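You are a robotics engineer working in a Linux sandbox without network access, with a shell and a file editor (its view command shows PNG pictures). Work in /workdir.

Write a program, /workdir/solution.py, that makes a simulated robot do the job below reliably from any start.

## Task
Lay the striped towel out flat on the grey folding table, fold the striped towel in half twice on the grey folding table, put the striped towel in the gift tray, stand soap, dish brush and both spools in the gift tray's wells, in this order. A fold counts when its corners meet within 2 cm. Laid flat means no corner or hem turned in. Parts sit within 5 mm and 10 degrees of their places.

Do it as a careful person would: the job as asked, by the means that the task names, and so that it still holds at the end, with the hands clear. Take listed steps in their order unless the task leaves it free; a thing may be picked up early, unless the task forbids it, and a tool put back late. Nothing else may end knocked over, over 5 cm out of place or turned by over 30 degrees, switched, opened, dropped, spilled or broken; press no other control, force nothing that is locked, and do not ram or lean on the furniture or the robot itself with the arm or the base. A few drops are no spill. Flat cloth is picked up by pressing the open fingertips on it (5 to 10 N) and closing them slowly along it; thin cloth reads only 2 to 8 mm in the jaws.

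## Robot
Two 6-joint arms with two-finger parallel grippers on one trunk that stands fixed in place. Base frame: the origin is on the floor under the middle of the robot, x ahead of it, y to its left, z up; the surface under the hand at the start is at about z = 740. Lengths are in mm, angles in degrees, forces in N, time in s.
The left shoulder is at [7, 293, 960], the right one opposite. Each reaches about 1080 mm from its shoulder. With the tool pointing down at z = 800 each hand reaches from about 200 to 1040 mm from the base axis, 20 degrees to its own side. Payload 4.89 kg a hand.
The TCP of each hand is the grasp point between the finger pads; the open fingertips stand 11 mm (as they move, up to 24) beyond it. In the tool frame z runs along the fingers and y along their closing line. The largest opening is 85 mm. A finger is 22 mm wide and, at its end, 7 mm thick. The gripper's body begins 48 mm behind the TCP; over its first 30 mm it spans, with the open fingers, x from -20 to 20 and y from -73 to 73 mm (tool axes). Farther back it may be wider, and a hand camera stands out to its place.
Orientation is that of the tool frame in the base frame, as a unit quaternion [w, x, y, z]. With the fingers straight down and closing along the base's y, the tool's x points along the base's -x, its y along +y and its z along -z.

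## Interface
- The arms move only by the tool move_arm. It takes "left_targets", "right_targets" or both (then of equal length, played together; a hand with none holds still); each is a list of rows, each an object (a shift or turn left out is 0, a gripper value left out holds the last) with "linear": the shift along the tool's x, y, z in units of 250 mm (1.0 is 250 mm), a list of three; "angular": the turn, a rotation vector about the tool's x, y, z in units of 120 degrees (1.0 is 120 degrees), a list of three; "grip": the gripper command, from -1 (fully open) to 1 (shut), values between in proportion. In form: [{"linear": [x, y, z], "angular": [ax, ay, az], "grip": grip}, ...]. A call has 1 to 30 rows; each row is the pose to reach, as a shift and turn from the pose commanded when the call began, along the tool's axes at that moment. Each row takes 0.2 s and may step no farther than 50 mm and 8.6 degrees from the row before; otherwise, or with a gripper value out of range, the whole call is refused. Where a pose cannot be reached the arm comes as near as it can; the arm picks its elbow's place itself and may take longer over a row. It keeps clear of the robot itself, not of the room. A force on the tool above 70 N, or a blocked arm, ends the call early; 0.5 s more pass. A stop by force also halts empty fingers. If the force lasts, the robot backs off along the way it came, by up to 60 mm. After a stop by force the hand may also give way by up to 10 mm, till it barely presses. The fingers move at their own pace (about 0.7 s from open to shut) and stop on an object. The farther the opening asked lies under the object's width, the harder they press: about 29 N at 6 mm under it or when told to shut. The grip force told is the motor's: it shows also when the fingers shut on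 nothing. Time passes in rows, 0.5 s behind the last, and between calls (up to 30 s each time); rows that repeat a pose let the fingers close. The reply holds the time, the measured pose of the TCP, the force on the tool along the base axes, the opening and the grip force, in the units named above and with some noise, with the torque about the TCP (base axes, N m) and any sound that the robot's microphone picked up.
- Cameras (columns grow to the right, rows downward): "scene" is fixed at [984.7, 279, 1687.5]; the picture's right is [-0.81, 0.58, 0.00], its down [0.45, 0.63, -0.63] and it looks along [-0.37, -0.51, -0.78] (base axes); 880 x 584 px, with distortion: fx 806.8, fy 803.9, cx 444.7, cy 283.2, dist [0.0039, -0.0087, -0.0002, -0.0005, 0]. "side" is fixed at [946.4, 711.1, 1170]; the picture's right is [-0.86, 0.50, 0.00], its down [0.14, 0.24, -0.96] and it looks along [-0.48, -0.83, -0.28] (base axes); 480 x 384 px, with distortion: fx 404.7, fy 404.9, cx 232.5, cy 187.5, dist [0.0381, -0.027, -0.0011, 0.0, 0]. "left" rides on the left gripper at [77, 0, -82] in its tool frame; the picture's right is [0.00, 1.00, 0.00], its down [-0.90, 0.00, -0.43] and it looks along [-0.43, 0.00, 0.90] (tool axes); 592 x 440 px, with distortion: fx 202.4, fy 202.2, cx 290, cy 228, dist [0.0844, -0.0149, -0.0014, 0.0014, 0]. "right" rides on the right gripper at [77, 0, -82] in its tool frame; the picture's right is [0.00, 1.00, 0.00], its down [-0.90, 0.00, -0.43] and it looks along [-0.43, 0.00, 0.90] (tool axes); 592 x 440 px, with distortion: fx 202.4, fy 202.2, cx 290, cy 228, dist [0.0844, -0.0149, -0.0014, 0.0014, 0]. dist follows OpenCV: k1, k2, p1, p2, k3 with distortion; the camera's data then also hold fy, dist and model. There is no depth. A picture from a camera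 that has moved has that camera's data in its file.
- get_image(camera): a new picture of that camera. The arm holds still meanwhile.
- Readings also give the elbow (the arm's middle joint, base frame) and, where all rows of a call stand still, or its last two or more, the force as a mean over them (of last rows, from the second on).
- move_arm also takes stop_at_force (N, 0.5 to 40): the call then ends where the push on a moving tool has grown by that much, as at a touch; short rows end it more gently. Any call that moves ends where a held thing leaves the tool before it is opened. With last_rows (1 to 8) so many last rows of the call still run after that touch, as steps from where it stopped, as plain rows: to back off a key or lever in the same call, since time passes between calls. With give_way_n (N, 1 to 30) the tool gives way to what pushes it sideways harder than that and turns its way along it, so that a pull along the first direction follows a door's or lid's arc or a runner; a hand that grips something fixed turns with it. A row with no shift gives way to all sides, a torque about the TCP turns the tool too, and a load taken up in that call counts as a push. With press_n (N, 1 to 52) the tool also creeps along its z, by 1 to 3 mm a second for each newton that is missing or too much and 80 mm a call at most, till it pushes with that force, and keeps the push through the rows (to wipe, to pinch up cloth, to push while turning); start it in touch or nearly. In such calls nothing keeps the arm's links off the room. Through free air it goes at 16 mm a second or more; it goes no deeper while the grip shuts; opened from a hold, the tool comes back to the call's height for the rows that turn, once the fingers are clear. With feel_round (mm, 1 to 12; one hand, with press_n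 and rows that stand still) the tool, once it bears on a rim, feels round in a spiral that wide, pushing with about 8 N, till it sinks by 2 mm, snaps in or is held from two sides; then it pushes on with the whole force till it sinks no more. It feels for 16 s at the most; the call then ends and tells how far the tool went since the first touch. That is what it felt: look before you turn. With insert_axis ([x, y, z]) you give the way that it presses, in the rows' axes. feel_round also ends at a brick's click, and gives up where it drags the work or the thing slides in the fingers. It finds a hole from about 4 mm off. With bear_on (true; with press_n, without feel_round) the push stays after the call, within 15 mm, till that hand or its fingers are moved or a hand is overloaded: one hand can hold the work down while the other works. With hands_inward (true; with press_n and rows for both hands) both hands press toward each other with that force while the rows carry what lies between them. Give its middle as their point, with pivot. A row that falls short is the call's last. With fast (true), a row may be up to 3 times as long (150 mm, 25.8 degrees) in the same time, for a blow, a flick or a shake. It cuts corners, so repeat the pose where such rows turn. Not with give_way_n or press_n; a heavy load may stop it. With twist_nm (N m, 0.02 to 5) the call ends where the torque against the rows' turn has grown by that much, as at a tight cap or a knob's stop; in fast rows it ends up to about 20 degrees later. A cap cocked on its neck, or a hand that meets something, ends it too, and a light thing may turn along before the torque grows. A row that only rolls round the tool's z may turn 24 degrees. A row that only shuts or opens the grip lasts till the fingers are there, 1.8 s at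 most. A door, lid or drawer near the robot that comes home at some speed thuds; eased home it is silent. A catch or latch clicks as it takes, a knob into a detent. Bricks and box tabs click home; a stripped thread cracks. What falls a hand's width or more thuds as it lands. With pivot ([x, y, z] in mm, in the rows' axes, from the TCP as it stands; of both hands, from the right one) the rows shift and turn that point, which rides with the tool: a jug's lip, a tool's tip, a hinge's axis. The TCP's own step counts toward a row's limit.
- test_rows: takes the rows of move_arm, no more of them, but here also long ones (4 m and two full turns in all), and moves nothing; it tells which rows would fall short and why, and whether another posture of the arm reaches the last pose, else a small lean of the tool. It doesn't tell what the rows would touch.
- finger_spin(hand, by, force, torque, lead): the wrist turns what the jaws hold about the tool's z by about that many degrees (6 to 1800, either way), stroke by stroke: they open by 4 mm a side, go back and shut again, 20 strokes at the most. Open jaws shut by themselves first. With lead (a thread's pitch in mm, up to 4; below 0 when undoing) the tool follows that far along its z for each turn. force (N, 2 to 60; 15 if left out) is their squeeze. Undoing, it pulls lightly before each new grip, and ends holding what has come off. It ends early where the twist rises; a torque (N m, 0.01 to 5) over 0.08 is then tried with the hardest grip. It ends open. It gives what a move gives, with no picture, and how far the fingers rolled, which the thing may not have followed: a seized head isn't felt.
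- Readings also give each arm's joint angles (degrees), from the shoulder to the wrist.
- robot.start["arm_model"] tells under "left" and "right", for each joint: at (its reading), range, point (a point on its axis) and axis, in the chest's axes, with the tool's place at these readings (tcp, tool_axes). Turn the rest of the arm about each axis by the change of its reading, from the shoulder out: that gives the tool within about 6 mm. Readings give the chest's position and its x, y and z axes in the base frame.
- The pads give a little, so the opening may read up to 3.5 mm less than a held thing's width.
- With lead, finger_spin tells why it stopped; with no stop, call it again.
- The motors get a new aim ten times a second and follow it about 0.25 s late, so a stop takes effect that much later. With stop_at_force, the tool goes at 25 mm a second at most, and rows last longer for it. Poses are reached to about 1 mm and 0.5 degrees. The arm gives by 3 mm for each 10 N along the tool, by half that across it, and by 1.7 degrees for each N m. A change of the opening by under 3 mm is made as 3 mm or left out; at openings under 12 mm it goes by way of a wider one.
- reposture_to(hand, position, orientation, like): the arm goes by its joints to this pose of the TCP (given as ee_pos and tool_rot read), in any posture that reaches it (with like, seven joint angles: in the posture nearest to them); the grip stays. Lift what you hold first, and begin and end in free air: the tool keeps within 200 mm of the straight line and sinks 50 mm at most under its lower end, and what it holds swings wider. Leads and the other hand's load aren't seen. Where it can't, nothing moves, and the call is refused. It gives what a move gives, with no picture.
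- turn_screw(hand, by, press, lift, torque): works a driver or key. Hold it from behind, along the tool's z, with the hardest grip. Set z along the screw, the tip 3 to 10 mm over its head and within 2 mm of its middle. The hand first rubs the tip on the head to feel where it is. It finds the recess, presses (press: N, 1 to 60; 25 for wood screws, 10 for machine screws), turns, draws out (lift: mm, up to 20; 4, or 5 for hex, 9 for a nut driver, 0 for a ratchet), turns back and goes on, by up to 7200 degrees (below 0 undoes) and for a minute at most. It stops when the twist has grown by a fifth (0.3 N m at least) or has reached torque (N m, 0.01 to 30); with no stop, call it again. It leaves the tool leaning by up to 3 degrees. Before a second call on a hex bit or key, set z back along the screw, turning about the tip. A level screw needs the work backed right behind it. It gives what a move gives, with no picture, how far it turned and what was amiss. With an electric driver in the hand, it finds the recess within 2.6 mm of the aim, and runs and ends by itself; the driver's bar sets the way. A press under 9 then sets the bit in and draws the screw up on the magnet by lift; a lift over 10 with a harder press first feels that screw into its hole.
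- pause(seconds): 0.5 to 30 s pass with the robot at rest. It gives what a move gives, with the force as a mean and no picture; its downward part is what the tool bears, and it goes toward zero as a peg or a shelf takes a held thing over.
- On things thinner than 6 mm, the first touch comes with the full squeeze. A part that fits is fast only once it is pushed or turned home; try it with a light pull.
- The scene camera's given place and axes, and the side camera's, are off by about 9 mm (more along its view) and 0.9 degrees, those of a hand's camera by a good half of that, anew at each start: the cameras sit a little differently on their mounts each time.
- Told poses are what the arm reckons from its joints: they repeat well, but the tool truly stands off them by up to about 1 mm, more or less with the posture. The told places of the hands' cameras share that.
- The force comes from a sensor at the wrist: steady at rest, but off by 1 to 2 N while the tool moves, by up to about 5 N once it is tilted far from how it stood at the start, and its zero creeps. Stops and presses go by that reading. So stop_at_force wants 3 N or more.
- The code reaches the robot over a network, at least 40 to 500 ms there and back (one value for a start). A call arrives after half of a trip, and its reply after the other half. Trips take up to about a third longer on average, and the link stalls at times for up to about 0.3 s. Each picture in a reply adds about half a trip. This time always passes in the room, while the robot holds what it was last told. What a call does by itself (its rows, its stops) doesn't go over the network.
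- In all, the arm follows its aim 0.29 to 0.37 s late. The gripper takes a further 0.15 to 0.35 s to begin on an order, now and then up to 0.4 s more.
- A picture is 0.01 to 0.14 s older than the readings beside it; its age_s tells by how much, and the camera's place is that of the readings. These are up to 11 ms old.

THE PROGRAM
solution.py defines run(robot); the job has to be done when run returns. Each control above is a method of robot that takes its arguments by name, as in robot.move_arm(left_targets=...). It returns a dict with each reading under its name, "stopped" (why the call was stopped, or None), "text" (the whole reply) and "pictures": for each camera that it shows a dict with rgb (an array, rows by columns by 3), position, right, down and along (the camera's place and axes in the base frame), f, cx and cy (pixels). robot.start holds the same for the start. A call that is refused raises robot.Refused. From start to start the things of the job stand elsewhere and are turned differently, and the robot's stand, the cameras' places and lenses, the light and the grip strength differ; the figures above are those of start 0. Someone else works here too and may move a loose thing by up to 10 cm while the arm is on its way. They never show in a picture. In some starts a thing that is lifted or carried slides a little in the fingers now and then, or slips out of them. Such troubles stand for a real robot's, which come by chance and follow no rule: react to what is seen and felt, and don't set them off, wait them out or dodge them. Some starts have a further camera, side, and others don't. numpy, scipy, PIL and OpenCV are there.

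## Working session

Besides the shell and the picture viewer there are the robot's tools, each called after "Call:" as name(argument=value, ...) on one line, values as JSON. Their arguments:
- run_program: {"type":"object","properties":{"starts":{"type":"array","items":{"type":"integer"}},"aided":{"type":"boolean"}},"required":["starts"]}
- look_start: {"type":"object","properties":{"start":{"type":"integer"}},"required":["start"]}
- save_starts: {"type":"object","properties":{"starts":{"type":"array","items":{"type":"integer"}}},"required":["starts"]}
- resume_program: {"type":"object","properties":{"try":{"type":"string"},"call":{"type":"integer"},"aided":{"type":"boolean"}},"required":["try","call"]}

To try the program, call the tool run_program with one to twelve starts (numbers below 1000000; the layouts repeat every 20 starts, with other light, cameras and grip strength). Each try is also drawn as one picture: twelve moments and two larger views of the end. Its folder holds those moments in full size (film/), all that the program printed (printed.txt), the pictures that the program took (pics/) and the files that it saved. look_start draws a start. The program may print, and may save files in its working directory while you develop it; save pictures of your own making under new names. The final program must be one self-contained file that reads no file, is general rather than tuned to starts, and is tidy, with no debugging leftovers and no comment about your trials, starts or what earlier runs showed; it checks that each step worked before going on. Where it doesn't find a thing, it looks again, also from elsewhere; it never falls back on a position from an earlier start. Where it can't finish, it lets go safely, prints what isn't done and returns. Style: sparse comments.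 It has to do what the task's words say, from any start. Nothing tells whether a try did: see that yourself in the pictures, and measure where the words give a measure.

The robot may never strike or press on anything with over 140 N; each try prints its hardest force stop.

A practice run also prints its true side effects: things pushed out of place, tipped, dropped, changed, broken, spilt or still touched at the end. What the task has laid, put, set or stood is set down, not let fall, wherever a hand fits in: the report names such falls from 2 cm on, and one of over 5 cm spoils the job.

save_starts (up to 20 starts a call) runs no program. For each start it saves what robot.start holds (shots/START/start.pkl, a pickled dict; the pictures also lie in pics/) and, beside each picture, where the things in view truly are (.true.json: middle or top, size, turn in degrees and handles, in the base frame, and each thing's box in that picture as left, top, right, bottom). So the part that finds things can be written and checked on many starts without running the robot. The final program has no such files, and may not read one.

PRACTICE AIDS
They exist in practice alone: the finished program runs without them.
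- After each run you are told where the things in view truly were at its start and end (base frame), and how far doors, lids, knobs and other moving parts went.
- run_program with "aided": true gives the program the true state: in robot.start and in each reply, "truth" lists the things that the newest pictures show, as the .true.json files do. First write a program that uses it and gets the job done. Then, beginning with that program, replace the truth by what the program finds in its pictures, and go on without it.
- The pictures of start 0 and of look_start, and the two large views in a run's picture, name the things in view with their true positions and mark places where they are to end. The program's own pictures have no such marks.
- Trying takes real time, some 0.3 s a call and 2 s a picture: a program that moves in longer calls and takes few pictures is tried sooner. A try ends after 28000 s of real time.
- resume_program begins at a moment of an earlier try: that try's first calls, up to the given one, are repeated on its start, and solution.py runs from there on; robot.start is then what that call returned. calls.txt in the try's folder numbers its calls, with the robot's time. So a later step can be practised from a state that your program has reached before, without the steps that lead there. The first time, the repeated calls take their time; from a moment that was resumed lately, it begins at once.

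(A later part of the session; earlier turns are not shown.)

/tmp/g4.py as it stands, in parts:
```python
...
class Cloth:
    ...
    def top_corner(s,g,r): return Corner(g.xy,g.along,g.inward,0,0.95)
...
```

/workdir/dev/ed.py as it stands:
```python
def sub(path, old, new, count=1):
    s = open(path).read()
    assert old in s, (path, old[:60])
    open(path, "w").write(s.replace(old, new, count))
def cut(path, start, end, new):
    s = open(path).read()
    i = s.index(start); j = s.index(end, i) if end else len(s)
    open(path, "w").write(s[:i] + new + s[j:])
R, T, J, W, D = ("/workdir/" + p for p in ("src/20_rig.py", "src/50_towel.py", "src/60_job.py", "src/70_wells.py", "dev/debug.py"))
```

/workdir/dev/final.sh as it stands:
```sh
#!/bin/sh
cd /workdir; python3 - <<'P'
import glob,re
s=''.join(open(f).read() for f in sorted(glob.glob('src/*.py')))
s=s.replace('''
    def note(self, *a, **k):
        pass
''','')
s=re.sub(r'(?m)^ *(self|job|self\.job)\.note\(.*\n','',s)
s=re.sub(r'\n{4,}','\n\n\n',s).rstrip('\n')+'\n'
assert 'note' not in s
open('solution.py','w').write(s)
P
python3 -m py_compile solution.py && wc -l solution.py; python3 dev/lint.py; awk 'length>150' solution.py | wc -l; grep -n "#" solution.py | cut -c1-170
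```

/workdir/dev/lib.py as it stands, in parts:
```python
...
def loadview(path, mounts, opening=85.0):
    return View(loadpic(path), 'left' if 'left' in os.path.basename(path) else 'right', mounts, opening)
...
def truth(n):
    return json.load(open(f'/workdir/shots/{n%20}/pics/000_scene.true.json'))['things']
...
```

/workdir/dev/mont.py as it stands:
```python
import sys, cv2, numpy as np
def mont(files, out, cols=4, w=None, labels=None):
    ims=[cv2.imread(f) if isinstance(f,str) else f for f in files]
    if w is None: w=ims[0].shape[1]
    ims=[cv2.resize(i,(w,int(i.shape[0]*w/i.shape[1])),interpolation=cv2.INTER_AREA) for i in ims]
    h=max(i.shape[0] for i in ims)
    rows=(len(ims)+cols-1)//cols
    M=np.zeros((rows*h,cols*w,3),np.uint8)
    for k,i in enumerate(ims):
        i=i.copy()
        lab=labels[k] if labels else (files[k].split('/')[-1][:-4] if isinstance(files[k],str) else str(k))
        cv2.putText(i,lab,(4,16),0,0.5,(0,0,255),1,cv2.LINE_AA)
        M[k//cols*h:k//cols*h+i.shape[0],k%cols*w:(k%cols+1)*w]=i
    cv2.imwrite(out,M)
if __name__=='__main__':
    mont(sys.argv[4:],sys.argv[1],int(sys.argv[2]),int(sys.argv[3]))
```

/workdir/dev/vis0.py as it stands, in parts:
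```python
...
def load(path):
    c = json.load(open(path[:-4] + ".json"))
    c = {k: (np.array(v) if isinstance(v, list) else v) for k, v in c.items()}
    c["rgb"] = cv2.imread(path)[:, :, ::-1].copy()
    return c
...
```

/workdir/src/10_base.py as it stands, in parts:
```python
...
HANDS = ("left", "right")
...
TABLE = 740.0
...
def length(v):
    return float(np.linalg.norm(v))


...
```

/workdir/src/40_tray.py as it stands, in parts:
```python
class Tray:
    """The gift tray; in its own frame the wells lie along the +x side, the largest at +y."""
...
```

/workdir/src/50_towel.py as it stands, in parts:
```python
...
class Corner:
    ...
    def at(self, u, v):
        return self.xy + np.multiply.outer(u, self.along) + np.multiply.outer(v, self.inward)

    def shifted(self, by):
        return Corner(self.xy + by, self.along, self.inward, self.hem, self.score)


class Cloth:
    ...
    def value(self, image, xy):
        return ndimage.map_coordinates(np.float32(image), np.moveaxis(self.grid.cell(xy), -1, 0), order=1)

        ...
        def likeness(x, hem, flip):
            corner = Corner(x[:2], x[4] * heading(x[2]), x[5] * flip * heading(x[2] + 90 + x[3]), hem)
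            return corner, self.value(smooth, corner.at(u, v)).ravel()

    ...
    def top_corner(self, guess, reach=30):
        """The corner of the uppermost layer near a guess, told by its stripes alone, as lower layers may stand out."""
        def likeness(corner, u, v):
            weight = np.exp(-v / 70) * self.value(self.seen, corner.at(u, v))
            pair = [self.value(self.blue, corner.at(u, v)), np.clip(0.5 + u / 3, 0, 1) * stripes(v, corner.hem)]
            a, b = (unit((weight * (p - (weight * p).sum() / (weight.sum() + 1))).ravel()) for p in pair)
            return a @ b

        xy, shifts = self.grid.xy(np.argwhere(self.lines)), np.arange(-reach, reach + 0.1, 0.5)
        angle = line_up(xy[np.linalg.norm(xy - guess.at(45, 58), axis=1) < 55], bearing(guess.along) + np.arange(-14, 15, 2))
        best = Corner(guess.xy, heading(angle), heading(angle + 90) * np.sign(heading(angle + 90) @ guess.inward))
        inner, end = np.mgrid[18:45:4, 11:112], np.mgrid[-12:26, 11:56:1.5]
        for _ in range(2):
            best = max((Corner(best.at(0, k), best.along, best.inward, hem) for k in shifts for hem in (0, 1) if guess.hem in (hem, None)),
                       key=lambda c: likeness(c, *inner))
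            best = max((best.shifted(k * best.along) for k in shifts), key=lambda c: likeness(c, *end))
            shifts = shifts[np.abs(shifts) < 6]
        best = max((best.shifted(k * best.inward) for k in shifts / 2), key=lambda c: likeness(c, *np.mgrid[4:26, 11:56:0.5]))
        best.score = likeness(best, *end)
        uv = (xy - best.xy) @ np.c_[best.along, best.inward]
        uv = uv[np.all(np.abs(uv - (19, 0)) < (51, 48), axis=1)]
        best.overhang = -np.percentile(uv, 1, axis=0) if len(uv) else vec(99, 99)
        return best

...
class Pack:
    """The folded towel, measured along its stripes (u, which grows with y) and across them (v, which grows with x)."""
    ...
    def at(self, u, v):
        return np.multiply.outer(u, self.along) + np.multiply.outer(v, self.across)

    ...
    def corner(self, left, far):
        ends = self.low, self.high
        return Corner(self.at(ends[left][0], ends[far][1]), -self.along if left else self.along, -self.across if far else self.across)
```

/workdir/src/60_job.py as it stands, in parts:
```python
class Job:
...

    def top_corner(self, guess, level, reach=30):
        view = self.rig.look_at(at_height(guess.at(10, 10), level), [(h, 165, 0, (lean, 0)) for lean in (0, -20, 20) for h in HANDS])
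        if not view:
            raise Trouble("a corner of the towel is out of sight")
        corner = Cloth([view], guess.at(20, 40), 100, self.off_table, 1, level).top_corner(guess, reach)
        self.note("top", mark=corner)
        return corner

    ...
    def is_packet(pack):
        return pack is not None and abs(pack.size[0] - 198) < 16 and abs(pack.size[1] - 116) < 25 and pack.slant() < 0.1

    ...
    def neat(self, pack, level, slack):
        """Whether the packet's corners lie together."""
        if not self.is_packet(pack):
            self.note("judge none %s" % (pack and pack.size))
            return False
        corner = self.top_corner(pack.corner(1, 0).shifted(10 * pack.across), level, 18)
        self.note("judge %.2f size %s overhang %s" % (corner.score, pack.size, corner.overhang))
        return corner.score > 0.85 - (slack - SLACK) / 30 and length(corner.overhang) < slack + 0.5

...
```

View /tmp/o.png

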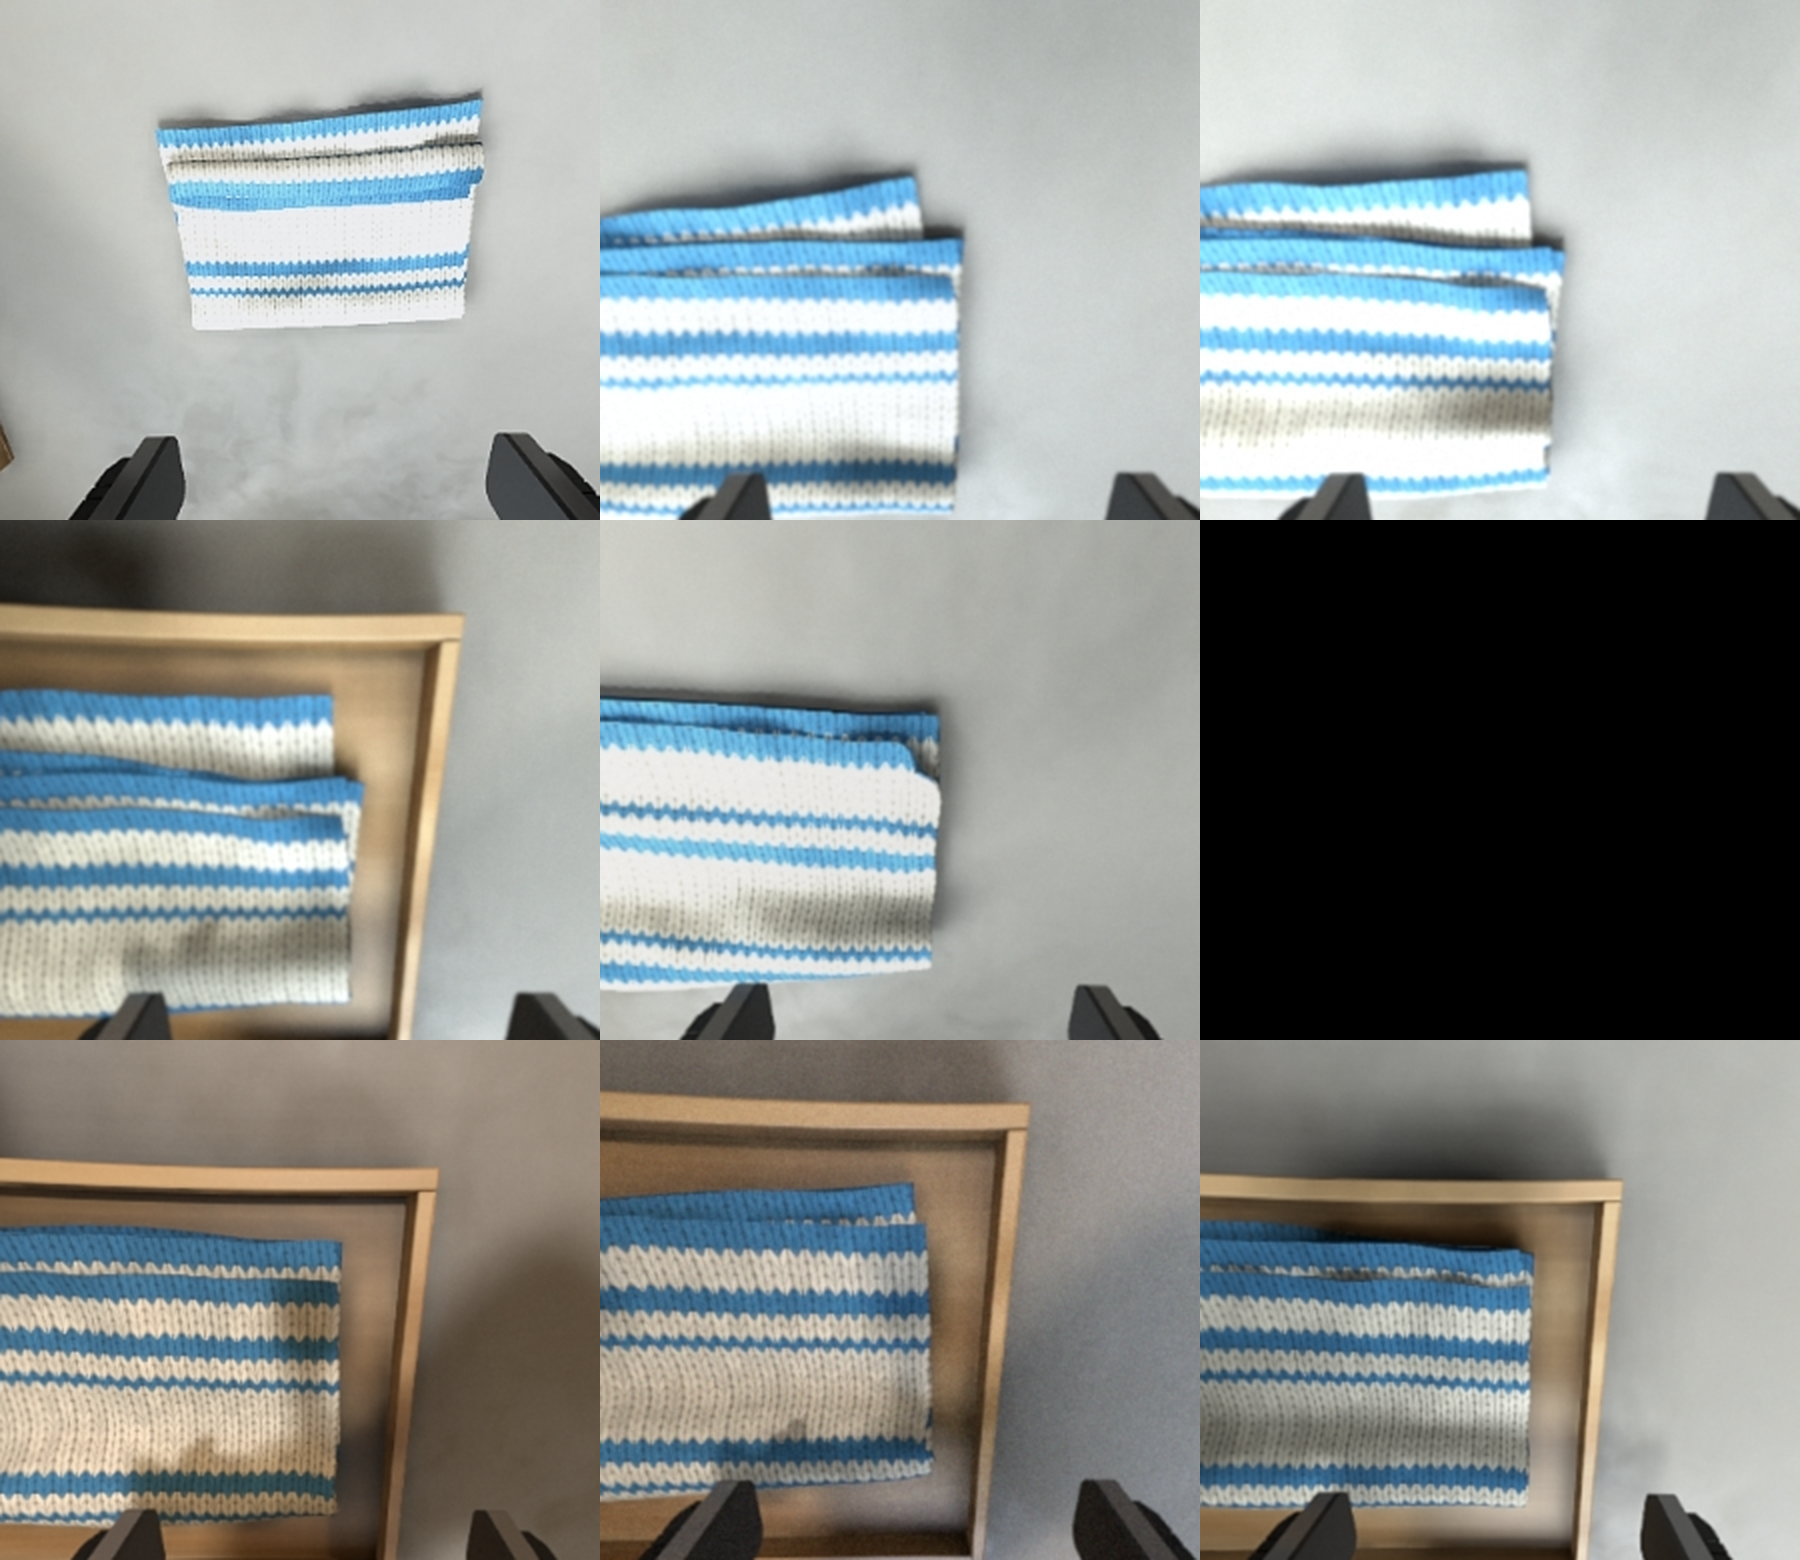

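```bash
cd /workdir; cat > /tmp/seq2.py <<'E'
import json,glob,os,sys,numpy as np,pickle
out={}
for d in sorted(glob.glob('/workdir/runs/08[2-5]_start*')):
    P=[]
    for f in sorted(glob.glob(d+'/pics/*.json'),key=lambda f:int(os.path.basename(f).split('_')[0])):
        n=int(os.path.basename(f).split('_')[0])
        if n==0: continue
        c=json.load(open(f)); P.append((n,f[:-5]+'.png',np.array(c['position']),np.array(c['along']),0))
    out[os.path.basename(d)]=P
pickle.dump(out,open('/tmp/seq2.pkl','wb')); print(list(out))
E
python3 /tmp/seq2.py
cat > /tmp/j4.py <<'E'
exec(open('/workdir/dev/lib.py').read())
S=pickle.load(open('/tmp/seq2.pkl','rb')); M={h:np.zeros(6) for h in HANDS}
tiles=[]
for s,P in S.items():
    T=truth(int(s.split('start')[1])); tr=[t for t in T if t['name']=='gift tray' and 'centre' in t][0]
    job=Job.__new__(Job); job.tray=Tray(*tr['centre'][:2],0); job.edge=200
    for k,(n,f,p,a,t) in enumerate(P):
        if k and n>30 and 1026<p[2]<1046 and abs(a[1])<0.1 and k+1<len(P) and 912<P[k+1][2][2]<921:
            bay=p[1]<-200
            c=Cloth([loadview(f,M)],p[:2]+(42,0),220,job.off_table,1,TABLE+10+5*bay)
            if c.area<4000: continue
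            pk=Pack(c); o=''
            if not Job.is_packet(pk): continue
            v=loadview(P[k+1][1],M); cs=[]
            for sh,r in ((10,18),(36,12)):
                g=pk.corner(1,0).shifted(sh*pk.across)
                cl=Cloth([v],g.at(20,40),100,job.off_table,1,TABLE+12+4*bay); co=cl.top_corner(g,r); cs.append(co)
                o+=' | %.2f %s h%d'%(co.score,co.overhang.round(),co.hem)
                if sh==10: o+=' tip %.2f %.2f'%(cl.value(cl.blue,co.at(*np.mgrid[2:9,2:7])).mean(),cl.value(cl.blue,co.at(*np.mgrid[20:40,2:7])).mean())
            print(s,P[k+1][0],'bay' if bay else 'tab',pk.size.round(),o,'ACC' if cs[0].score>.84 and length(cs[0].overhang)<14 else '', 'DEEP' if cs[1].score>cs[0].score else '',flush=True)
E
time python3 /tmp/j4.py
```

```text
['082_start227', '082_start232', '082_start236', '082_start237', '082_start238', '082_start239', '082_start240', '082_start241', '082_start242', '082_start243', '082_start244', '082_start245', '083_start260', '083_start261', '083_start262', '083_start263', '083_start264', '083_start265', '083_start266', '083_start267', '083_start268', '083_start269', '083_start270', '083_start271', '084_start102', '084_start103', '084_start104', '084_start110', '084_start112', '084_start113', '084_start114', '084_start115', '084_start116', '084_start117', '084_start118', '084_start119', '085_start100', '085_start101', '085_start105', '085_start106', '085_start107', '085_start108', '085_start109', '085_start111', '085_start137', '085_start138']
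083_start260 356 tab [204. 114.]  | 0.93 [-2.  4.] h0 tip 0.74 0.93 | 0.74 [ 0. 43.] h1 ACC 
083_start260 376 bay [203. 110.]  | 0.93 [ 1. -1.] h0 tip 0.76 0.90 | 0.74 [ 1. 43.] h1 ACC 
083_start261 205 tab [204. 129.]  | 0.94 [-0. 23.] h0 tip 0.95 0.88 | 0.94 [-0. 22.] h0  
083_start261 426 tab [199. 121.]  | 0.89 [-1. 10.] h0 tip 0.63 0.71 | 0.28 [-1. 28.] h0 ACC 
083_start261 445 bay [200. 120.]  | 0.91 [-1.  9.] h0 tip 0.72 0.71 | 0.32 [-2. 27.] h0 ACC 
083_start264 307 tab [202. 140.]  | 0.70 [-2. 29.] h0 tip 0.29 0.93 | 0.70 [-1. 29.] h0  
083_start265 289 tab [188. 111.]  | 0.94 [0. 8.] h0 tip 0.93 1.00 | 0.75 [ 1. 48.] h1 ACC 
083_start265 309 bay [189. 111.]  | 0.95 [-0. 10.] h0 tip 0.95 0.97 | 0.71 [ 3. 48.] h1 ACC 
083_start266 185 tab [187. 108.]  | 0.93 [1. 3.] h0 tip 1.00 1.00 | 0.71 [ 0. 48.] h1 ACC 
083_start266 205 bay [189. 113.]  | 0.92 [-1. 10.] h0 tip 0.71 0.90 | 0.71 [-1. 48.] h1 ACC 
083_start267 171 tab [195. 117.]  | 0.93 [-0. 11.] h0 tip 0.72 0.95 | 0.93 [-0. 11.] h0 ACC 
083_start267 191 bay [194. 119.]  | 0.94 [ 0. 11.] h0 tip 0.83 0.96 | 0.19 [-2. 29.] h0 ACC 
083_start268 200 tab [187. 114.]  | 0.90 [-1. 15.] h1 tip 0.70 0.97 | 0.74 [ 0. 33.] h0  
083_start268 588 tab [188. 120.]  | 0.87 [ 3. 12.] h1 tip 0.92 0.88 | 0.53 [ 3. 31.] h0 ACC 
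083_start268 607 bay [189. 118.]  | 0.86 [ 2. 13.] h1 tip 0.97 0.95 | 0.61 [ 2. 31.] h0 ACC 
083_start269 173 tab [202. 121.]  | 0.80 [-1. 11.] h0 tip 0.00 0.44 | 0.10 [-1. 27.] h0  
083_start269 811 tab [202. 123.]  | 0.78 [19. 12.] h1 tip 0.96 0.91 | 0.78 [ 2. 12.] h1  
083_start271 182 tab [185. 113.]  | 0.97 [-0. 11.] h0 tip 1.00 0.95 | 0.74 [-2. 48.] h1 ACC 
083_start271 202 bay [186. 114.]  | 0.97 [ 1. 11.] h0 tip 0.98 0.93 | 0.72 [-2. 44.] h1 ACC 
084_start102 1303 tab [190. 121.]  | 0.95 [ 1. 14.] h1 tip 0.75 0.75 | 0.59 [ 0. 34.] h0  
084_start102 1322 bay [194. 132.]  | 0.86 [ 5. 19.] h1 tip 0.71 0.80 | 0.86 [ 4. 19.] h1  
084_start102 1338 tab [199. 123.]  | 0.87 [ 5. 19.] h1 tip 0.67 0.79 | 0.87 [ 4. 19.] h1  DEEP
084_start102 3076 tab [195. 115.]  | 0.96 [-0. 13.] h0 tip 1.00 1.00 | 0.20 [-4. 32.] h0 ACC 
084_start102 3095 bay [198. 115.]  | 0.93 [-1. 21.] h0 tip 0.98 1.00 | 0.93 [-1. 21.] h0  DEEP
084_start102 3112 tab [198. 116.]  | 0.94 [-0. 14.] h0 tip 0.98 1.00 | 0.25 [-4. 34.] h0  
084_start102 3131 bay [196. 113.]  | 0.94 [-0. 13.] h0 tip 0.97 1.00 | 0.33 [-4. 32.] h0 ACC 
084_start103 264 tab [211. 133.]  | 0.83 [-0. 28.] h0 tip 0.86 0.98 | 0.83 [-1. 28.] h0  DEEP
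084_start103 282 tab [212. 126.]  | 0.63 [-1.  5.] h0 tip 0.54 0.44 | 0.75 [-1. 31.] h0  DEEP
084_start103 570 bay [203. 119.]  | 0.88 [-0.  9.] h0 tip 0.58 0.75 | 0.14 [-2. 27.] h0 ACC 
084_start104 580 tab [202. 115.]  | 0.82 [30.  3.] h1 tip 0.92 0.87 | 0.37 [27. 22.] h0  
084_start104 597 tab [205. 121.]  | 0.75 [30.  3.] h1 tip 0.84 0.88 | 0.37 [27. 22.] h0  
084_start104 810 tab [186. 110.]  | 0.93 [ 4. 11.] h0 tip 0.99 0.98 | 0.76 [ 3. 48.] h1 ACC 
084_start104 828 bay [185. 125.]  | 0.90 [ 4. 20.] h0 tip 0.96 0.90 | 0.91 [ 4. 20.] h0  DEEP
084_start104 845 tab [190. 111.]  | 0.89 [ 5. 22.] h0 tip 0.88 0.77 | 0.17 [ 3. 40.] h0  
084_start104 1143 tab [189. 127.]  | 0.76 [ 0. 26.] h1 tip 0.10 0.94 | 0.76 [ 0. 26.] h1  
084_start104 1160 tab [189. 114.]  | 0.74 [30. 25.] h1 tip 0.88 0.85 | 0.72 [ 6. 27.] h1  
084_start104 1929 tab [191. 118.]  | 0.97 [-1. 12.] h1 tip 0.81 0.95 | 0.59 [-2. 31.] h0 ACC 
084_start104 1947 bay [195. 116.]  | 0.96 [-2. 13.] h1 tip 0.63 0.97 | 0.64 [-2. 32.] h0 ACC 
084_start110 245 tab [193. 122.]  | 0.67 [23. 19.] h1 tip 0.52 0.68 | 0.72 [ 5. 18.] h1  DEEP
084_start110 263 tab [196. 126.]  | 0.84 [ 3. 21.] h1 tip 0.00 0.64 | 0.84 [ 3. 21.] h1  
084_start110 647 tab [197. 123.]  | 0.63 [0. 5.] h0 tip 0.82 0.85 | 0.60 [ 8. 28.] h0  
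084_start110 665 tab [200. 111.]  | 0.61 [6. 9.] h0 tip 0.32 0.79 | 0.70 [13. 29.] h0  DEEP
084_start110 1549 tab [195. 112.]  | 0.83 [ 6. 10.] h0 tip 0.08 0.92 | 0.25 [ 7. 28.] h0  
084_start110 1566 tab [196. 116.]  | 0.76 [ 4. 13.] h0 tip 0.00 1.00 | 0.76 [ 3. 13.] h0  
084_start110 2104 tab [201. 121.]  | 0.96 [-1. 21.] h1 tip 0.93 0.80 | 0.96 [-1. 21.] h1  DEEP
084_start110 2120 tab [200. 116.]  | 0.95 [-1. 24.] h1 tip 0.77 0.83 | 0.94 [-1. 24.] h1  
084_start110 3286 tab [194. 120.]  | 0.84 [ 1. 11.] h1 tip 0.48 0.86 | 0.65 [-0. 30.] h0  
084_start110 3303 tab [196. 119.]  | 0.91 [-1. 13.] h1 tip 0.60 0.87 | 0.91 [-0. 13.] h1 ACC DEEP
084_start112 803 tab [199. 120.]  | 0.77 [0. 9.] h1 tip 0.60 0.84 | 0.62 [ 1. 26.] h0  
084_start112 820 tab [197. 118.]  | 0.68 [25. 10.] h1 tip 0.74 0.91 | 0.66 [ 0. 27.] h0  
084_start112 839 bay [197. 106.]  | 0.83 [ 1. 10.] h1 tip 0.74 0.93 | 0.66 [ 0. 27.] h0  
084_start113 605 tab [194. 114.]  | 0.88 [-1. 11.] h0 tip 0.54 0.75 | 0.77 [-3. 48.] h1 ACC 
084_start113 624 bay [195. 133.]  | 0.87 [ 0. 23.] h0 tip 0.62 0.87 | 0.87 [-0. 22.] h0  
084_start113 1933 tab [196. 119.]  | 0.69 [20. 10.] h0 tip 0.80 0.68 | 0.65 [-1. 48.] h1  
084_start113 1950 tab [196. 116.]  | 0.74 [22. 10.] h0 tip 0.85 0.77 | 0.58 [ 5. 48.] h1  
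084_start113 2311 tab [195. 123.]  | 0.91 [2. 9.] h1 tip 0.62 0.99 | 0.55 [ 2. 29.] h0 ACC 
084_start113 2330 bay [195. 120.]  | 0.96 [-1. 10.] h1 tip 0.61 0.99 | 0.57 [ 0. 29.] h0 ACC 
084_start114 207 tab [208. 131.]  | 0.87 [-0. 24.] h0 tip 1.00 0.74 | 0.87 [ 0. 24.] h0  
084_start114 224 tab [210. 132.]  | 0.91 [-1. 30.] h0 tip 0.98 1.00 | 0.91 [-1. 30.] h0  
084_start114 831 tab [200. 124.]  | 0.76 [ 1. 17.] h0 tip 0.98 0.64 | 0.51 [-13.  40.] h1  
084_start114 847 tab [200. 119.]  | 0.81 [ 1. 13.] h0 tip 0.62 0.44 | 0.76 [ 1. 43.] h1  
084_start114 1036 tab [198. 117.]  | 0.71 [-1. 10.] h0 tip 0.37 0.67 | 0.78 [-3. 48.] h1  DEEP
084_start114 1053 tab [199. 124.]  | 0.68 [-1. 12.] h0 tip 0.40 0.63 | 0.75 [-1. 48.] h1  DEEP
084_start114 2666 tab [196. 118.]  | 0.87 [1. 9.] h0 tip 0.69 0.85 | 0.77 [-2. 48.] h1 ACC 
084_start114 2684 bay [198. 122.]  | 0.89 [ 0. 10.] h0 tip 0.53 0.78 | 0.73 [-1. 48.] h1 ACC 
084_start115 726 tab [191. 123.]  | 0.97 [-1. 11.] h1 tip 0.91 0.98 | 0.63 [-2. 30.] h0 ACC 
084_start115 742 tab [192. 123.]  | 0.97 [-1. 11.] h1 tip 0.90 0.95 | 0.67 [-1. 29.] h0 ACC 
084_start115 761 bay [191. 120.]  | 0.97 [-1. 11.] h1 tip 0.86 0.94 | 0.67 [-2. 29.] h0 ACC 
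084_start116 279 tab [195. 121.]  | 0.97 [-1.  9.] h1 tip 0.98 0.99 | 0.66 [ 2. 48.] h1 ACC 
084_start116 300 bay [195. 119.]  | 0.97 [-1.  9.] h1 tip 0.93 0.98 | 0.65 [-0. 48.] h1 ACC 
084_start117 209 tab [187. 114.]  | 0.94 [ 1. 11.] h0 tip 0.95 0.99 | 0.28 [-1. 29.] h0 ACC 
084_start117 229 bay [189. 125.]  | 0.95 [-1. 26.] h0 tip 0.99 0.99 | 0.95 [-1. 26.] h0  
084_start117 247 tab [189. 112.]  | 0.94 [-1. 23.] h0 tip 1.00 1.00 | 0.94 [-0. 23.] h0  
084_start118 433 tab [193. 105.]  | 0.71 [ 4. 19.] h0 tip 0.80 0.59 | 0.67 [-2. 39.] h1  
084_start118 449 tab [193. 109.]  | 0.66 [16. 21.] h0 tip 0.97 0.79 | 0.70 [11. 47.] h1  DEEP
084_start118 852 tab [190. 116.]  | 0.96 [-0. 11.] h0 tip 0.97 0.72 | 0.30 [-2. 29.] h0 ACC 
084_start118 1378 tab [194. 121.]  | 0.85 [ 7. 14.] h1 tip 0.91 0.99 | 0.60 [ 6. 34.] h0  
084_start118 1395 tab [195. 125.]  | 0.81 [ 5. 20.] h1 tip 0.87 0.98 | 0.81 [ 5. 19.] h1  DEEP
084_start118 1734 tab [194. 109.]  | 0.95 [-1. 10.] h0 tip 0.88 0.72 | 0.71 [-1. 48.] h1 ACC 
084_start118 1956 tab [189. 102.]  | 0.97 [ 0. -1.] h0 tip 1.00 1.00 | 0.76 [-1. 39.] h1 ACC 
084_start118 2194 tab [190. 131.]  | 0.93 [ 0. 29.] h0 tip 1.00 0.65 | 0.93 [-0. 29.] h0  DEEP
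084_start118 2210 tab [196. 119.]  | 0.87 [ 0. -4.] h0 tip 0.00 0.64 | 0.92 [-1. 31.] h0 ACC DEEP
084_start119 465 tab [195. 114.]  | 0.65 [ 0. 10.] h0 tip 0.51 0.63 | 0.75 [ 3. 46.] h1  DEEP
084_start119 482 tab [199. 114.]  | 0.67 [ 4. 10.] h0 tip 0.43 0.77 | 0.74 [-3. 46.] h1  DEEP
084_start119 1341 tab [203. 123.]  | 0.84 [ 2. 11.] h1 tip 0.00 0.75 | 0.56 [ 2. 28.] h0  
084_start119 1358 tab [202. 124.]  | 0.86 [ 0. 11.] h1 tip 0.00 0.77 | 0.55 [ 1. 28.] h0 ACC 
084_start119 1376 bay [201. 126.]  | 0.88 [ 0. 23.] h1 tip 0.00 0.98 | 0.88 [ 0. 23.] h1  DEEP
084_start119 1866 tab [195. 117.]  | 0.93 [1. 9.] h0 tip 0.90 0.89 | 0.15 [ 0. 26.] h0 ACC 
084_start119 1884 bay [195. 121.]  | 0.97 [ 0. 11.] h0 tip 0.98 0.99 | 0.28 [ 1. 29.] h0 ACC 
085_start100 347 tab [183. 111.]  | 0.95 [-0. 10.] h1 tip 0.06 0.85 | 0.72 [-1. 48.] h1 ACC 
085_start100 367 bay [186. 114.]  | 0.97 [-1. 13.] h1 tip 0.01 0.95 | 0.62 [-2. 32.] h0 ACC 
085_start101 242 tab [193. 119.]  | 0.97 [ 0. 11.] h0 tip 0.96 0.99 | 0.30 [-3. 29.] h0 ACC 
085_start101 262 bay [193. 121.]  | 0.96 [-1. 13.] h0 tip 0.88 0.99 | 0.31 [-2. 31.] h0 ACC 
085_start105 210 tab [186. 112.]  | 0.82 [ 0. 10.] h0 tip 0.46 0.95 | 0.74 [ 1. 48.] h1  
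085_start105 228 tab [189. 113.]  | 0.90 [ 0. 10.] h0 tip 0.57 0.95 | 0.76 [-1. 48.] h1 ACC 
085_start105 248 bay [190. 111.]  | 0.93 [ 0. 10.] h0 tip 0.62 0.93 | 0.77 [-2. 48.] h1 ACC 
085_start106 190 tab [197. 116.]  | 0.98 [-1.  9.] h0 tip 0.92 0.98 | 0.74 [ 0. 48.] h1 ACC 
085_start106 211 bay [200. 114.]  | 0.97 [-1.  9.] h0 tip 0.96 0.99 | 0.74 [-2. 47.] h1 ACC 
085_start107 219 tab [191. 116.]  | 0.96 [-0.  9.] h0 tip 0.96 0.92 | 0.74 [-2. 48.] h1 ACC 
085_start107 239 bay [191. 105.]  | 0.96 [ 0. 10.] h0 tip 0.90 0.96 | 0.23 [-2. 27.] h0 ACC 
085_start109 841 tab [195. 122.]  | 0.73 [10.  9.] h0 tip 0.89 0.85 | 0.73 [11.  9.] h0  
085_start109 858 tab [198. 123.]  | 0.66 [10. 11.] h0 tip 0.24 0.53 | 0.65 [11. 11.] h0  
085_start109 1002 tab [196. 122.]  | 0.69 [20.  9.] h1 tip 0.73 0.68 | 0.50 [14. 26.] h0  
085_start109 1020 bay [195. 120.]  | 0.87 [ 2. 10.] h1 tip 0.64 0.95 | 0.58 [ 2. 27.] h0 ACC 
085_start111 808 tab [193. 116.]  | 0.89 [ 0. 10.] h0 tip 0.40 0.80 | 0.76 [-0. 48.] h1 ACC 
085_start111 827 bay [197. 115.]  | 0.92 [-1.  9.] h0 tip 0.28 0.73 | 0.75 [-2. 48.] h1 ACC 
085_start138 276 tab [192. 135.]  | 0.87 [-1. -5.] h0 tip 0.00 0.71 | 0.95 [ 0. 33.] h0 ACC DEEP
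085_start138 293 tab [193. 127.]  | 0.88 [-1.  0.] h0 tip 0.00 0.97 | 0.95 [ 0. 39.] h0 ACC DEEP
085_start138 313 bay [191. 124.]  | 0.87 [-1.  2.] h0 tip 0.00 0.74 | 0.93 [ 2. 40.] h0 ACC DEEP
real	0m40.568s
user	0m40.169s
sys	0m0.537s
```

```bash
cd /workdir; python3 - <<'E'
import pickle
S=pickle.load(open('/tmp/seq.pkl','rb'))
for n,f,p,a,t in S['137']:
    if 1020<n<1075: print(n,t,f.split('_')[-1][0],p.round(),a.round(2))
E
sed -n 1035,1064p runs/085_start137/calls.txt | tr '\n' ';'; sed -n 245,258p src/60_job.py; cat src/80_run.py
```

```text
1032 1693.0 l [ 519.  245. 1091.] [ 0.43  0.   -0.9 ]
1033 1693.1 r [ 519.    6. 1091.] [ 0.43  0.   -0.9 ]
1035 1695.3 l [396. 333. 904.] [ 0.43 -0.   -0.9 ]
1036 1695.4 r [390. -58. 904.] [ 0.43 -0.   -0.9 ]
1038 1700.8 l [658. 322. 905.] [ 0.43  0.   -0.9 ]
1039 1703.1 r [652. -69. 904.] [ 0.43  0.   -0.9 ]
1046 1720.7 l [401. 334. 904.] [ 0.44 -0.   -0.9 ]
1047 1722.8 r [409. -40. 905.] [ 0.43  0.   -0.9 ]
1049 1725.2 l [662. 312. 903.] [ 0.42  0.   -0.91]
1050 1727.5 r [647. -70. 905.] [ 0.43  0.   -0.9 ]
1057 1738.9 l [404. 326. 905.] [ 0.42  0.   -0.91]
1058 1740.1 r [401. -52. 905.] [ 0.42  0.   -0.91]
1060 1743.9 l [666. 326. 905.] [ 0.43 -0.   -0.9 ]
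1061 1745.4 r [662. -66. 906.] [ 0.43  0.   -0.9 ]
1063 1748.2 l [ 517.  245. 1091.] [ 0.43  0.   -0.9 ]
1064 1750.3 r [ 517.    7. 1091.] [ 0.43 -0.   -0.9 ]
1035 1695.3 s move_arm;1036 1695.4 s get_image;1037 1697.9 s move_arm;1038 1700.8 s move_arm;1039 1703.1 s move_arm;1040 1710.3 s move_arm;1041 1711.7 s move_arm;1042 1713.5 s move_arm;1043 1715.0 s move_arm;1044 1717.3 s move_arm;1045 1719.0 s move_arm;1046 1720.7 s move_arm;1047 1722.8 s move_arm;1048 1724.3 s move_arm;1049 1725.2 s move_arm;1050 1727.5 s move_arm;1051 1729.2 s move_arm;1052 1730.8 s move_arm;1053 1733.5 s move_arm;1054 1735.9 s move_arm;1055 1736.8 s move_arm;1056 1738.0 s move_arm;1057 1738.9 s move_arm;1058 1740.1 s move_arm;1059 1742.8 s reposture_to;1060 1743.9 s move_arm;1061 1745.4 s reposture_to;1062 1748.1 s move_arm;1063 1748.2 s get_image;1064 1750.3 s move_arm;        spread = ((0, 8, 12), (0, 16, 24), (0, 24, 36), (0, 30, 46), (8, 37, 46), (15, 44, 46), (22, 50, 46), (27, 53, 46))
        rig.move(*({h: moved(rig.aim[h], vec(-side * back, SIDE[h] * out, tip_reach(w) - tip_reach(0)), w) for h in HANDS}
                   for back, out, w in spread), press_n=6)
        return span

    def flatten(self):
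        """Hangs the towel by a hem and lays it down again until it lies flat and within reach; gives the plan of the first fold."""
        rig, stalls, best, last, narrow = self.rig, 0, 0, None, 0
        for attempt in filter(self.has_time, range(40)):
            cloth, under = self.see_towel(), False
            ring = cloth.sheet()
            self.note("flatten %d %.2f" % (attempt, cloth.area / LONG / WIDE), cloth, cloth.corners())
            if ring is not None:
                ring, under = self.smooth(ring, 4 + attempt / 6, 2 * (attempt > 7))
def succeeds(job, step, attempt):
    """Runs a step; whatever goes wrong in it, the hands let go and draw back."""
    try:
        step(attempt)
        return True
    except Exception as trouble:
        print(f"Setback: {trouble}.")
        job.note("setback %s" % trouble, error=trouble)
        with suppress(job.rig.robot.Refused):
            job.put_down()
            job.rig.retreat()
        return False


def run(robot):
    job = Job(robot)
    steps = [("finding the gift tray", job.survey_room, 3), ("folding the towel and laying it in the tray", job.place_towel, 30),
             ("standing the parts in their wells", Wells(job).fill, 3)]
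    for i, (_, step, tries) in enumerate(steps):
        if not any(succeeds(job, step, attempt) for attempt in filter(job.has_time, range(tries))):
            print("Not done:", "; ".join(name for name, *_ in steps[i:]) + ".")
            return
    job.rig.retreat()
    print("Done.")
```

```bash
cd /workdir; cat > /tmp/e.py <<'E'
exec(open('/workdir/dev/ed.py').read())
sub(T,'''        best.score = likeness(best, *end)
''','''        best.score = likeness(best, *end)
        best.whole = self.value(self.blue, best.at(*np.mgrid[2:9, 2:7])).mean() > 0.15
''')
sub(J,'def top_corner(self, guess, level, reach=30):','def top_corner(self, guess, level, reach=30, insets=(0,)):')
sub(J,'''        corner = Cloth([view], guess.at(20, 40), 100, self.off_table, 1, level).top_corner(guess, reach)
''','''        cloth = Cloth([view], guess.at(20, 40), 100, self.off_table, 1, level)
        corner = max((cloth.top_corner(guess.shifted(k * guess.inward), reach) for k in insets), key=lambda c: c.score)
''')
sub(J,'''pack.corner(1, 0).shifted(10 * pack.across), level, 18)''','''pack.corner(1, 0).shifted(10 * pack.across), level, 18, (0, 20))''')
sub(J,'''        return corner.score > 0.85 - (slack''','''        return corner.whole and corner.score > 0.85 - (slack''')
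E
python3 /tmp/e.py; sh dev/final.sh; sed -n 1,25p src/50_towel.py; cat dev/lib.py | head -20
cat > /tmp/j5.py <<'E'
exec(open('/workdir/dev/lib.py').read())
S=pickle.load(open('/tmp/seq2.pkl','rb')); M={h:np.zeros(6) for h in HANDS}
class FR:
    def look_at(self,*a): return self.v
for s,P in S.items():
    T=truth(int(s.split('start')[1])); tr=[t for t in T if t['name']=='gift tray' and 'centre' in t][0]
    job=Job.__new__(Job); job.tray=Tray(*tr['centre'][:2],0); job.edge=200; job.rig=FR(); job.note=lambda *a,**k:None
    for k,(n,f,p,a,t) in enumerate(P):
        if k and n>30 and 1026<p[2]<1046 and abs(a[1])<0.1 and k+1<len(P) and 912<P[k+1][2][2]<921:
            bay=p[1]<-200
            c=Cloth([loadview(f,M)],p[:2]+(42,0),220,job.off_table,1,TABLE+10+5*bay)
            if c.area<4000: continue
            pk=Pack(c)
            if not Job.is_packet(pk): continue
            job.rig.v=loadview(P[k+1][1],M); L=TABLE+12+4*bay
            co=job.top_corner(pk.corner(1,0).shifted(10*pk.across),L,18)
            old=co.score>0.85-0.3/30 and length(co.overhang)<13.8
            new=job.neat(pk,L,13.3)
            if old or new: print(s,P[k+1][0],'bay' if bay else 'tab',old,new,'<<<' if old!=new else '',flush=True)
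E
time python3 /tmp/j5.py | awk '/<<</{print} {n++} END{print n" accepted by either"}'
```

```text
1643 solution.py
0
17:SLACK = 13  # mm by which the towel's corners may be seen apart; the rest of the 20 is kept for what does not show
18:PATIENCE = 8000  # seconds after which nothing is begun anew
1103:        # The last bit goes back and inward, which sweeps the hanging corners out from under the hem.
1141:                # Cloth that is tucked under the towel comes free when the towel is turned over.
1202:        # A slight shear this way brings the lower layer of the first fold out to the far hem, where it has to be pinched.
1354:        # What is off along the hems stays hidden inside the packet, so it is judged here, and more strictly.
1377:            # The hems trail over the tray's rim, which keeps them from being tucked under.
1612:            # A part that shows nowhere else may be stuck in its well.
LONG, WIDE = 392.0, 263.0
BANDS = [(0, 9)] + [(a + 63.4 * k, b + 63.4 * k) for k in range(4) for a, b in ((23, 32), (40.5, 44.5))] + [(254.5, 263)]


def stripes(v, hem):
    """How blue the towel is at v mm from a hem; hem 0 has the wide stripe next to it."""
    v = WIDE - v if hem else v
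    return sum(np.clip(0.5 + np.minimum(v - a, b - v) / 3, 0, 1) for a, b in BANDS)


def disc(radius):
    return cv2.getStructuringElement(cv2.MORPH_ELLIPSE, (2 * int(radius) + 1,) * 2)


def line_up(xy, angles):
    """The bearing along which the points form the sharpest lines."""
    def sharpness(angle):
        counts = np.bincount(np.int32(xy @ heading(angle - 90) + 2000), minlength=1)
        return (ndimage.gaussian_filter1d(np.float32(counts), 1.5) ** 2).sum()

    return max(max(angles, key=sharpness) + np.arange(-2, 2, 0.25), key=sharpness)


class Corner:
    """A corner of the towel: `along` runs down its hem, `inward` across the stripes; `hem` tells the two hems apart."""
import json, glob, sys, time, os, pickle
for _f in sorted(glob.glob('/workdir/src/*.py')): exec(compile(open(_f).read(), _f, 'exec'))
np.set_printoptions(suppress=True, precision=1, linewidth=200)
sys.path.insert(0, '/workdir/dev')
from mont import mont
def loadpic(path):
    c = json.load(open(path[:-4] + ".json"))
    c["rgb"] = cv2.imread(path)[:, :, ::-1].copy()
    return c
def loadview(path, mounts, opening=85.0):
    return View(loadpic(path), 'left' if 'left' in os.path.basename(path) else 'right', mounts, opening)
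import functools
@functools.cache
def truth(n):
    return json.load(open(f'/workdir/shots/{n%20}/pics/000_scene.true.json'))['things']
def thing(n, name, key):
    return [np.array(t[key]) for t in truth(n) if t['name'] == name and key in t]
def runview(run, i, mounts=None):
    p, hand, m, w, tr, clock = pickle.load(open(f'/workdir/runs/{run}/view{i:03d}.pkl', 'rb'))
    p['rgb'] = cv2.imdecode(p['rgb'], 1)
084_start118 2210 tab True False <<<
084_start119 1358 tab True False <<<
085_start100 347 tab True False <<<
085_start100 367 bay True False <<<
085_start138 276 tab True False <<<
085_start138 293 tab True False <<<
085_start138 313 bay True False <<<
55 accepted by either
real	0m52.619s
user	0m52.041s
sys	0m0.687s
```

```bash
cd /workdir; python3 - <<'E'
import pickle
from PIL import Image
S=pickle.load(open('/tmp/seq.pkl','rb'))['137']
L=[l.split() for l in open('runs/085_start137/calls.txt') if l[0].isdigit()]
G=[(int(l[0]),float(l[1])) for l in L if l[3]=='get_image']
print(len(G),len(S))
import glob
print(sorted(glob.glob('runs/085_start137/pics/*.png'))[-3:], S[-1][:2], S[0][:2],G[:5],[s[0] for s in S[:5]],G[-3:],[s[0] for s in S[-3:]])
sel=[]
for (c,t),(n,f,p,a,_) in zip(G,S):
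    if 1640<t<1760: print(c,t,n,f.split('_')[-1][0],p.round(),a.round(2)); sel.append(f)
W=Image.new('RGB',(592*3,440*2))
for i,f in enumerate(sel[-7:-1]): W.paste(Image.open(f),(i%3*592,i//3*440))
W.save('/tmp/o.png')
E
sed -n 1010,1036p runs/085_start137/calls.txt | tr '\n' ';'
```

```text
445 445
['runs/085_start137/pics/996_right.png', 'runs/085_start137/pics/998_left.png', 'runs/085_start137/pics/999_right.png'] (1506, '/workdir/runs/085_start137/pics/1506_right.png') (2, '/workdir/runs/085_start137/pics/002_right.png') [(2, 2.1), (4, 3.5), (6, 6.7), (8, 9.4), (10, 11.6)] [2, 4, 7, 9, 11] [(1426, 2301.1), (1427, 2301.2), (1435, 2331.5)] [1497, 1498, 1506]
1012 1668.3 1077 r [ 527.  126. 1032.] [ 0.43  0.   -0.9 ]
1014 1672.1 1079 l [430. 231. 909.] [ 0.43  0.   -0.9 ]
1016 1674.3 1081 l [426.  56. 911.] [ 0.42  0.   -0.91]
1018 1677.0 1083 l [675. 225. 910.] [ 0.43 -0.01 -0.9 ]
1020 1679.3 1085 l [669.  48. 908.] [ 0.43  0.   -0.9 ]
1025 1686.8 1090 r [ 534. -261. 1055.] [ 0.43  0.   -0.9 ]
1027 1689.0 1092 l [ 519.  245. 1091.] [ 0.43  0.   -0.9 ]
1028 1689.1 1093 r [ 518.    6. 1092.] [ 0.43  0.   -0.9 ]
1030 1690.4 1095 l [ 531.  257. 1092.] [ 0.43 -0.   -0.9 ]
1031 1690.5 1096 r [ 532.   18. 1092.] [ 0.43 -0.   -0.9 ]
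1033 1693.1 1098 l [ 400.  255. 1091.] [ 0.43  0.01 -0.9 ]
1034 1693.2 1099 r [ 402.   16. 1091.] [ 0.43  0.01 -0.9 ]
1036 1695.4 1101 l [430. 230. 913.] [ 0.43 -0.01 -0.9 ]
1063 1748.2 1128 r [ 532. -262. 1057.] [ 0.43  0.   -0.9 ]
1065 1750.4 1130 l [ 518.  244. 1091.] [ 0.43  0.01 -0.9 ]
1066 1750.5 1131 r [ 518.    6. 1090.] [ 0.43 -0.   -0.9 ]
1068 1751.8 1133 l [ 528.  258. 1092.] [ 0.43 -0.   -0.9 ]
1069 1751.9 1134 r [ 528.   19. 1091.] [ 0.43  0.   -0.9 ]
1071 1754.4 1136 l [ 398.  258. 1090.] [ 0.43 -0.   -0.9 ]
1072 1754.5 1137 r [ 399.   20. 1091.] [ 0.43 -0.   -0.9 ]
1074 1757.5 1140 l [425. 232. 912.] [ 0.43 -0.   -0.9 ]
1010 1664.1 s move_arm;1011 1668.3 s move_arm;1012 1668.3 s get_image;1013 1672.0 s move_arm;1014 1672.1 s get_image;1015 1674.2 s move_arm;1016 1674.3 s get_image;1017 1676.9 s move_arm;1018 1677.0 s get_image;1019 1679.2 s move_arm;1020 1679.3 s get_image;1021 1680.3 s move_arm;1022 1681.3 s move_arm;1023 1684.8 s move_arm;1024 1686.7 s move_arm;1025 1686.8 s get_image;1026 1688.9 s move_arm;1027 1689.0 s get_image;1028 1689.1 s get_image;1029 1690.3 s move_arm;1030 1690.4 s get_image;1031 1690.5 s get_image;1032 1693.0 s move_arm;1033 1693.1 s get_image;1034 1693.2 s get_image;1035 1695.3 s move_arm;1036 1695.4 s get_image;
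```

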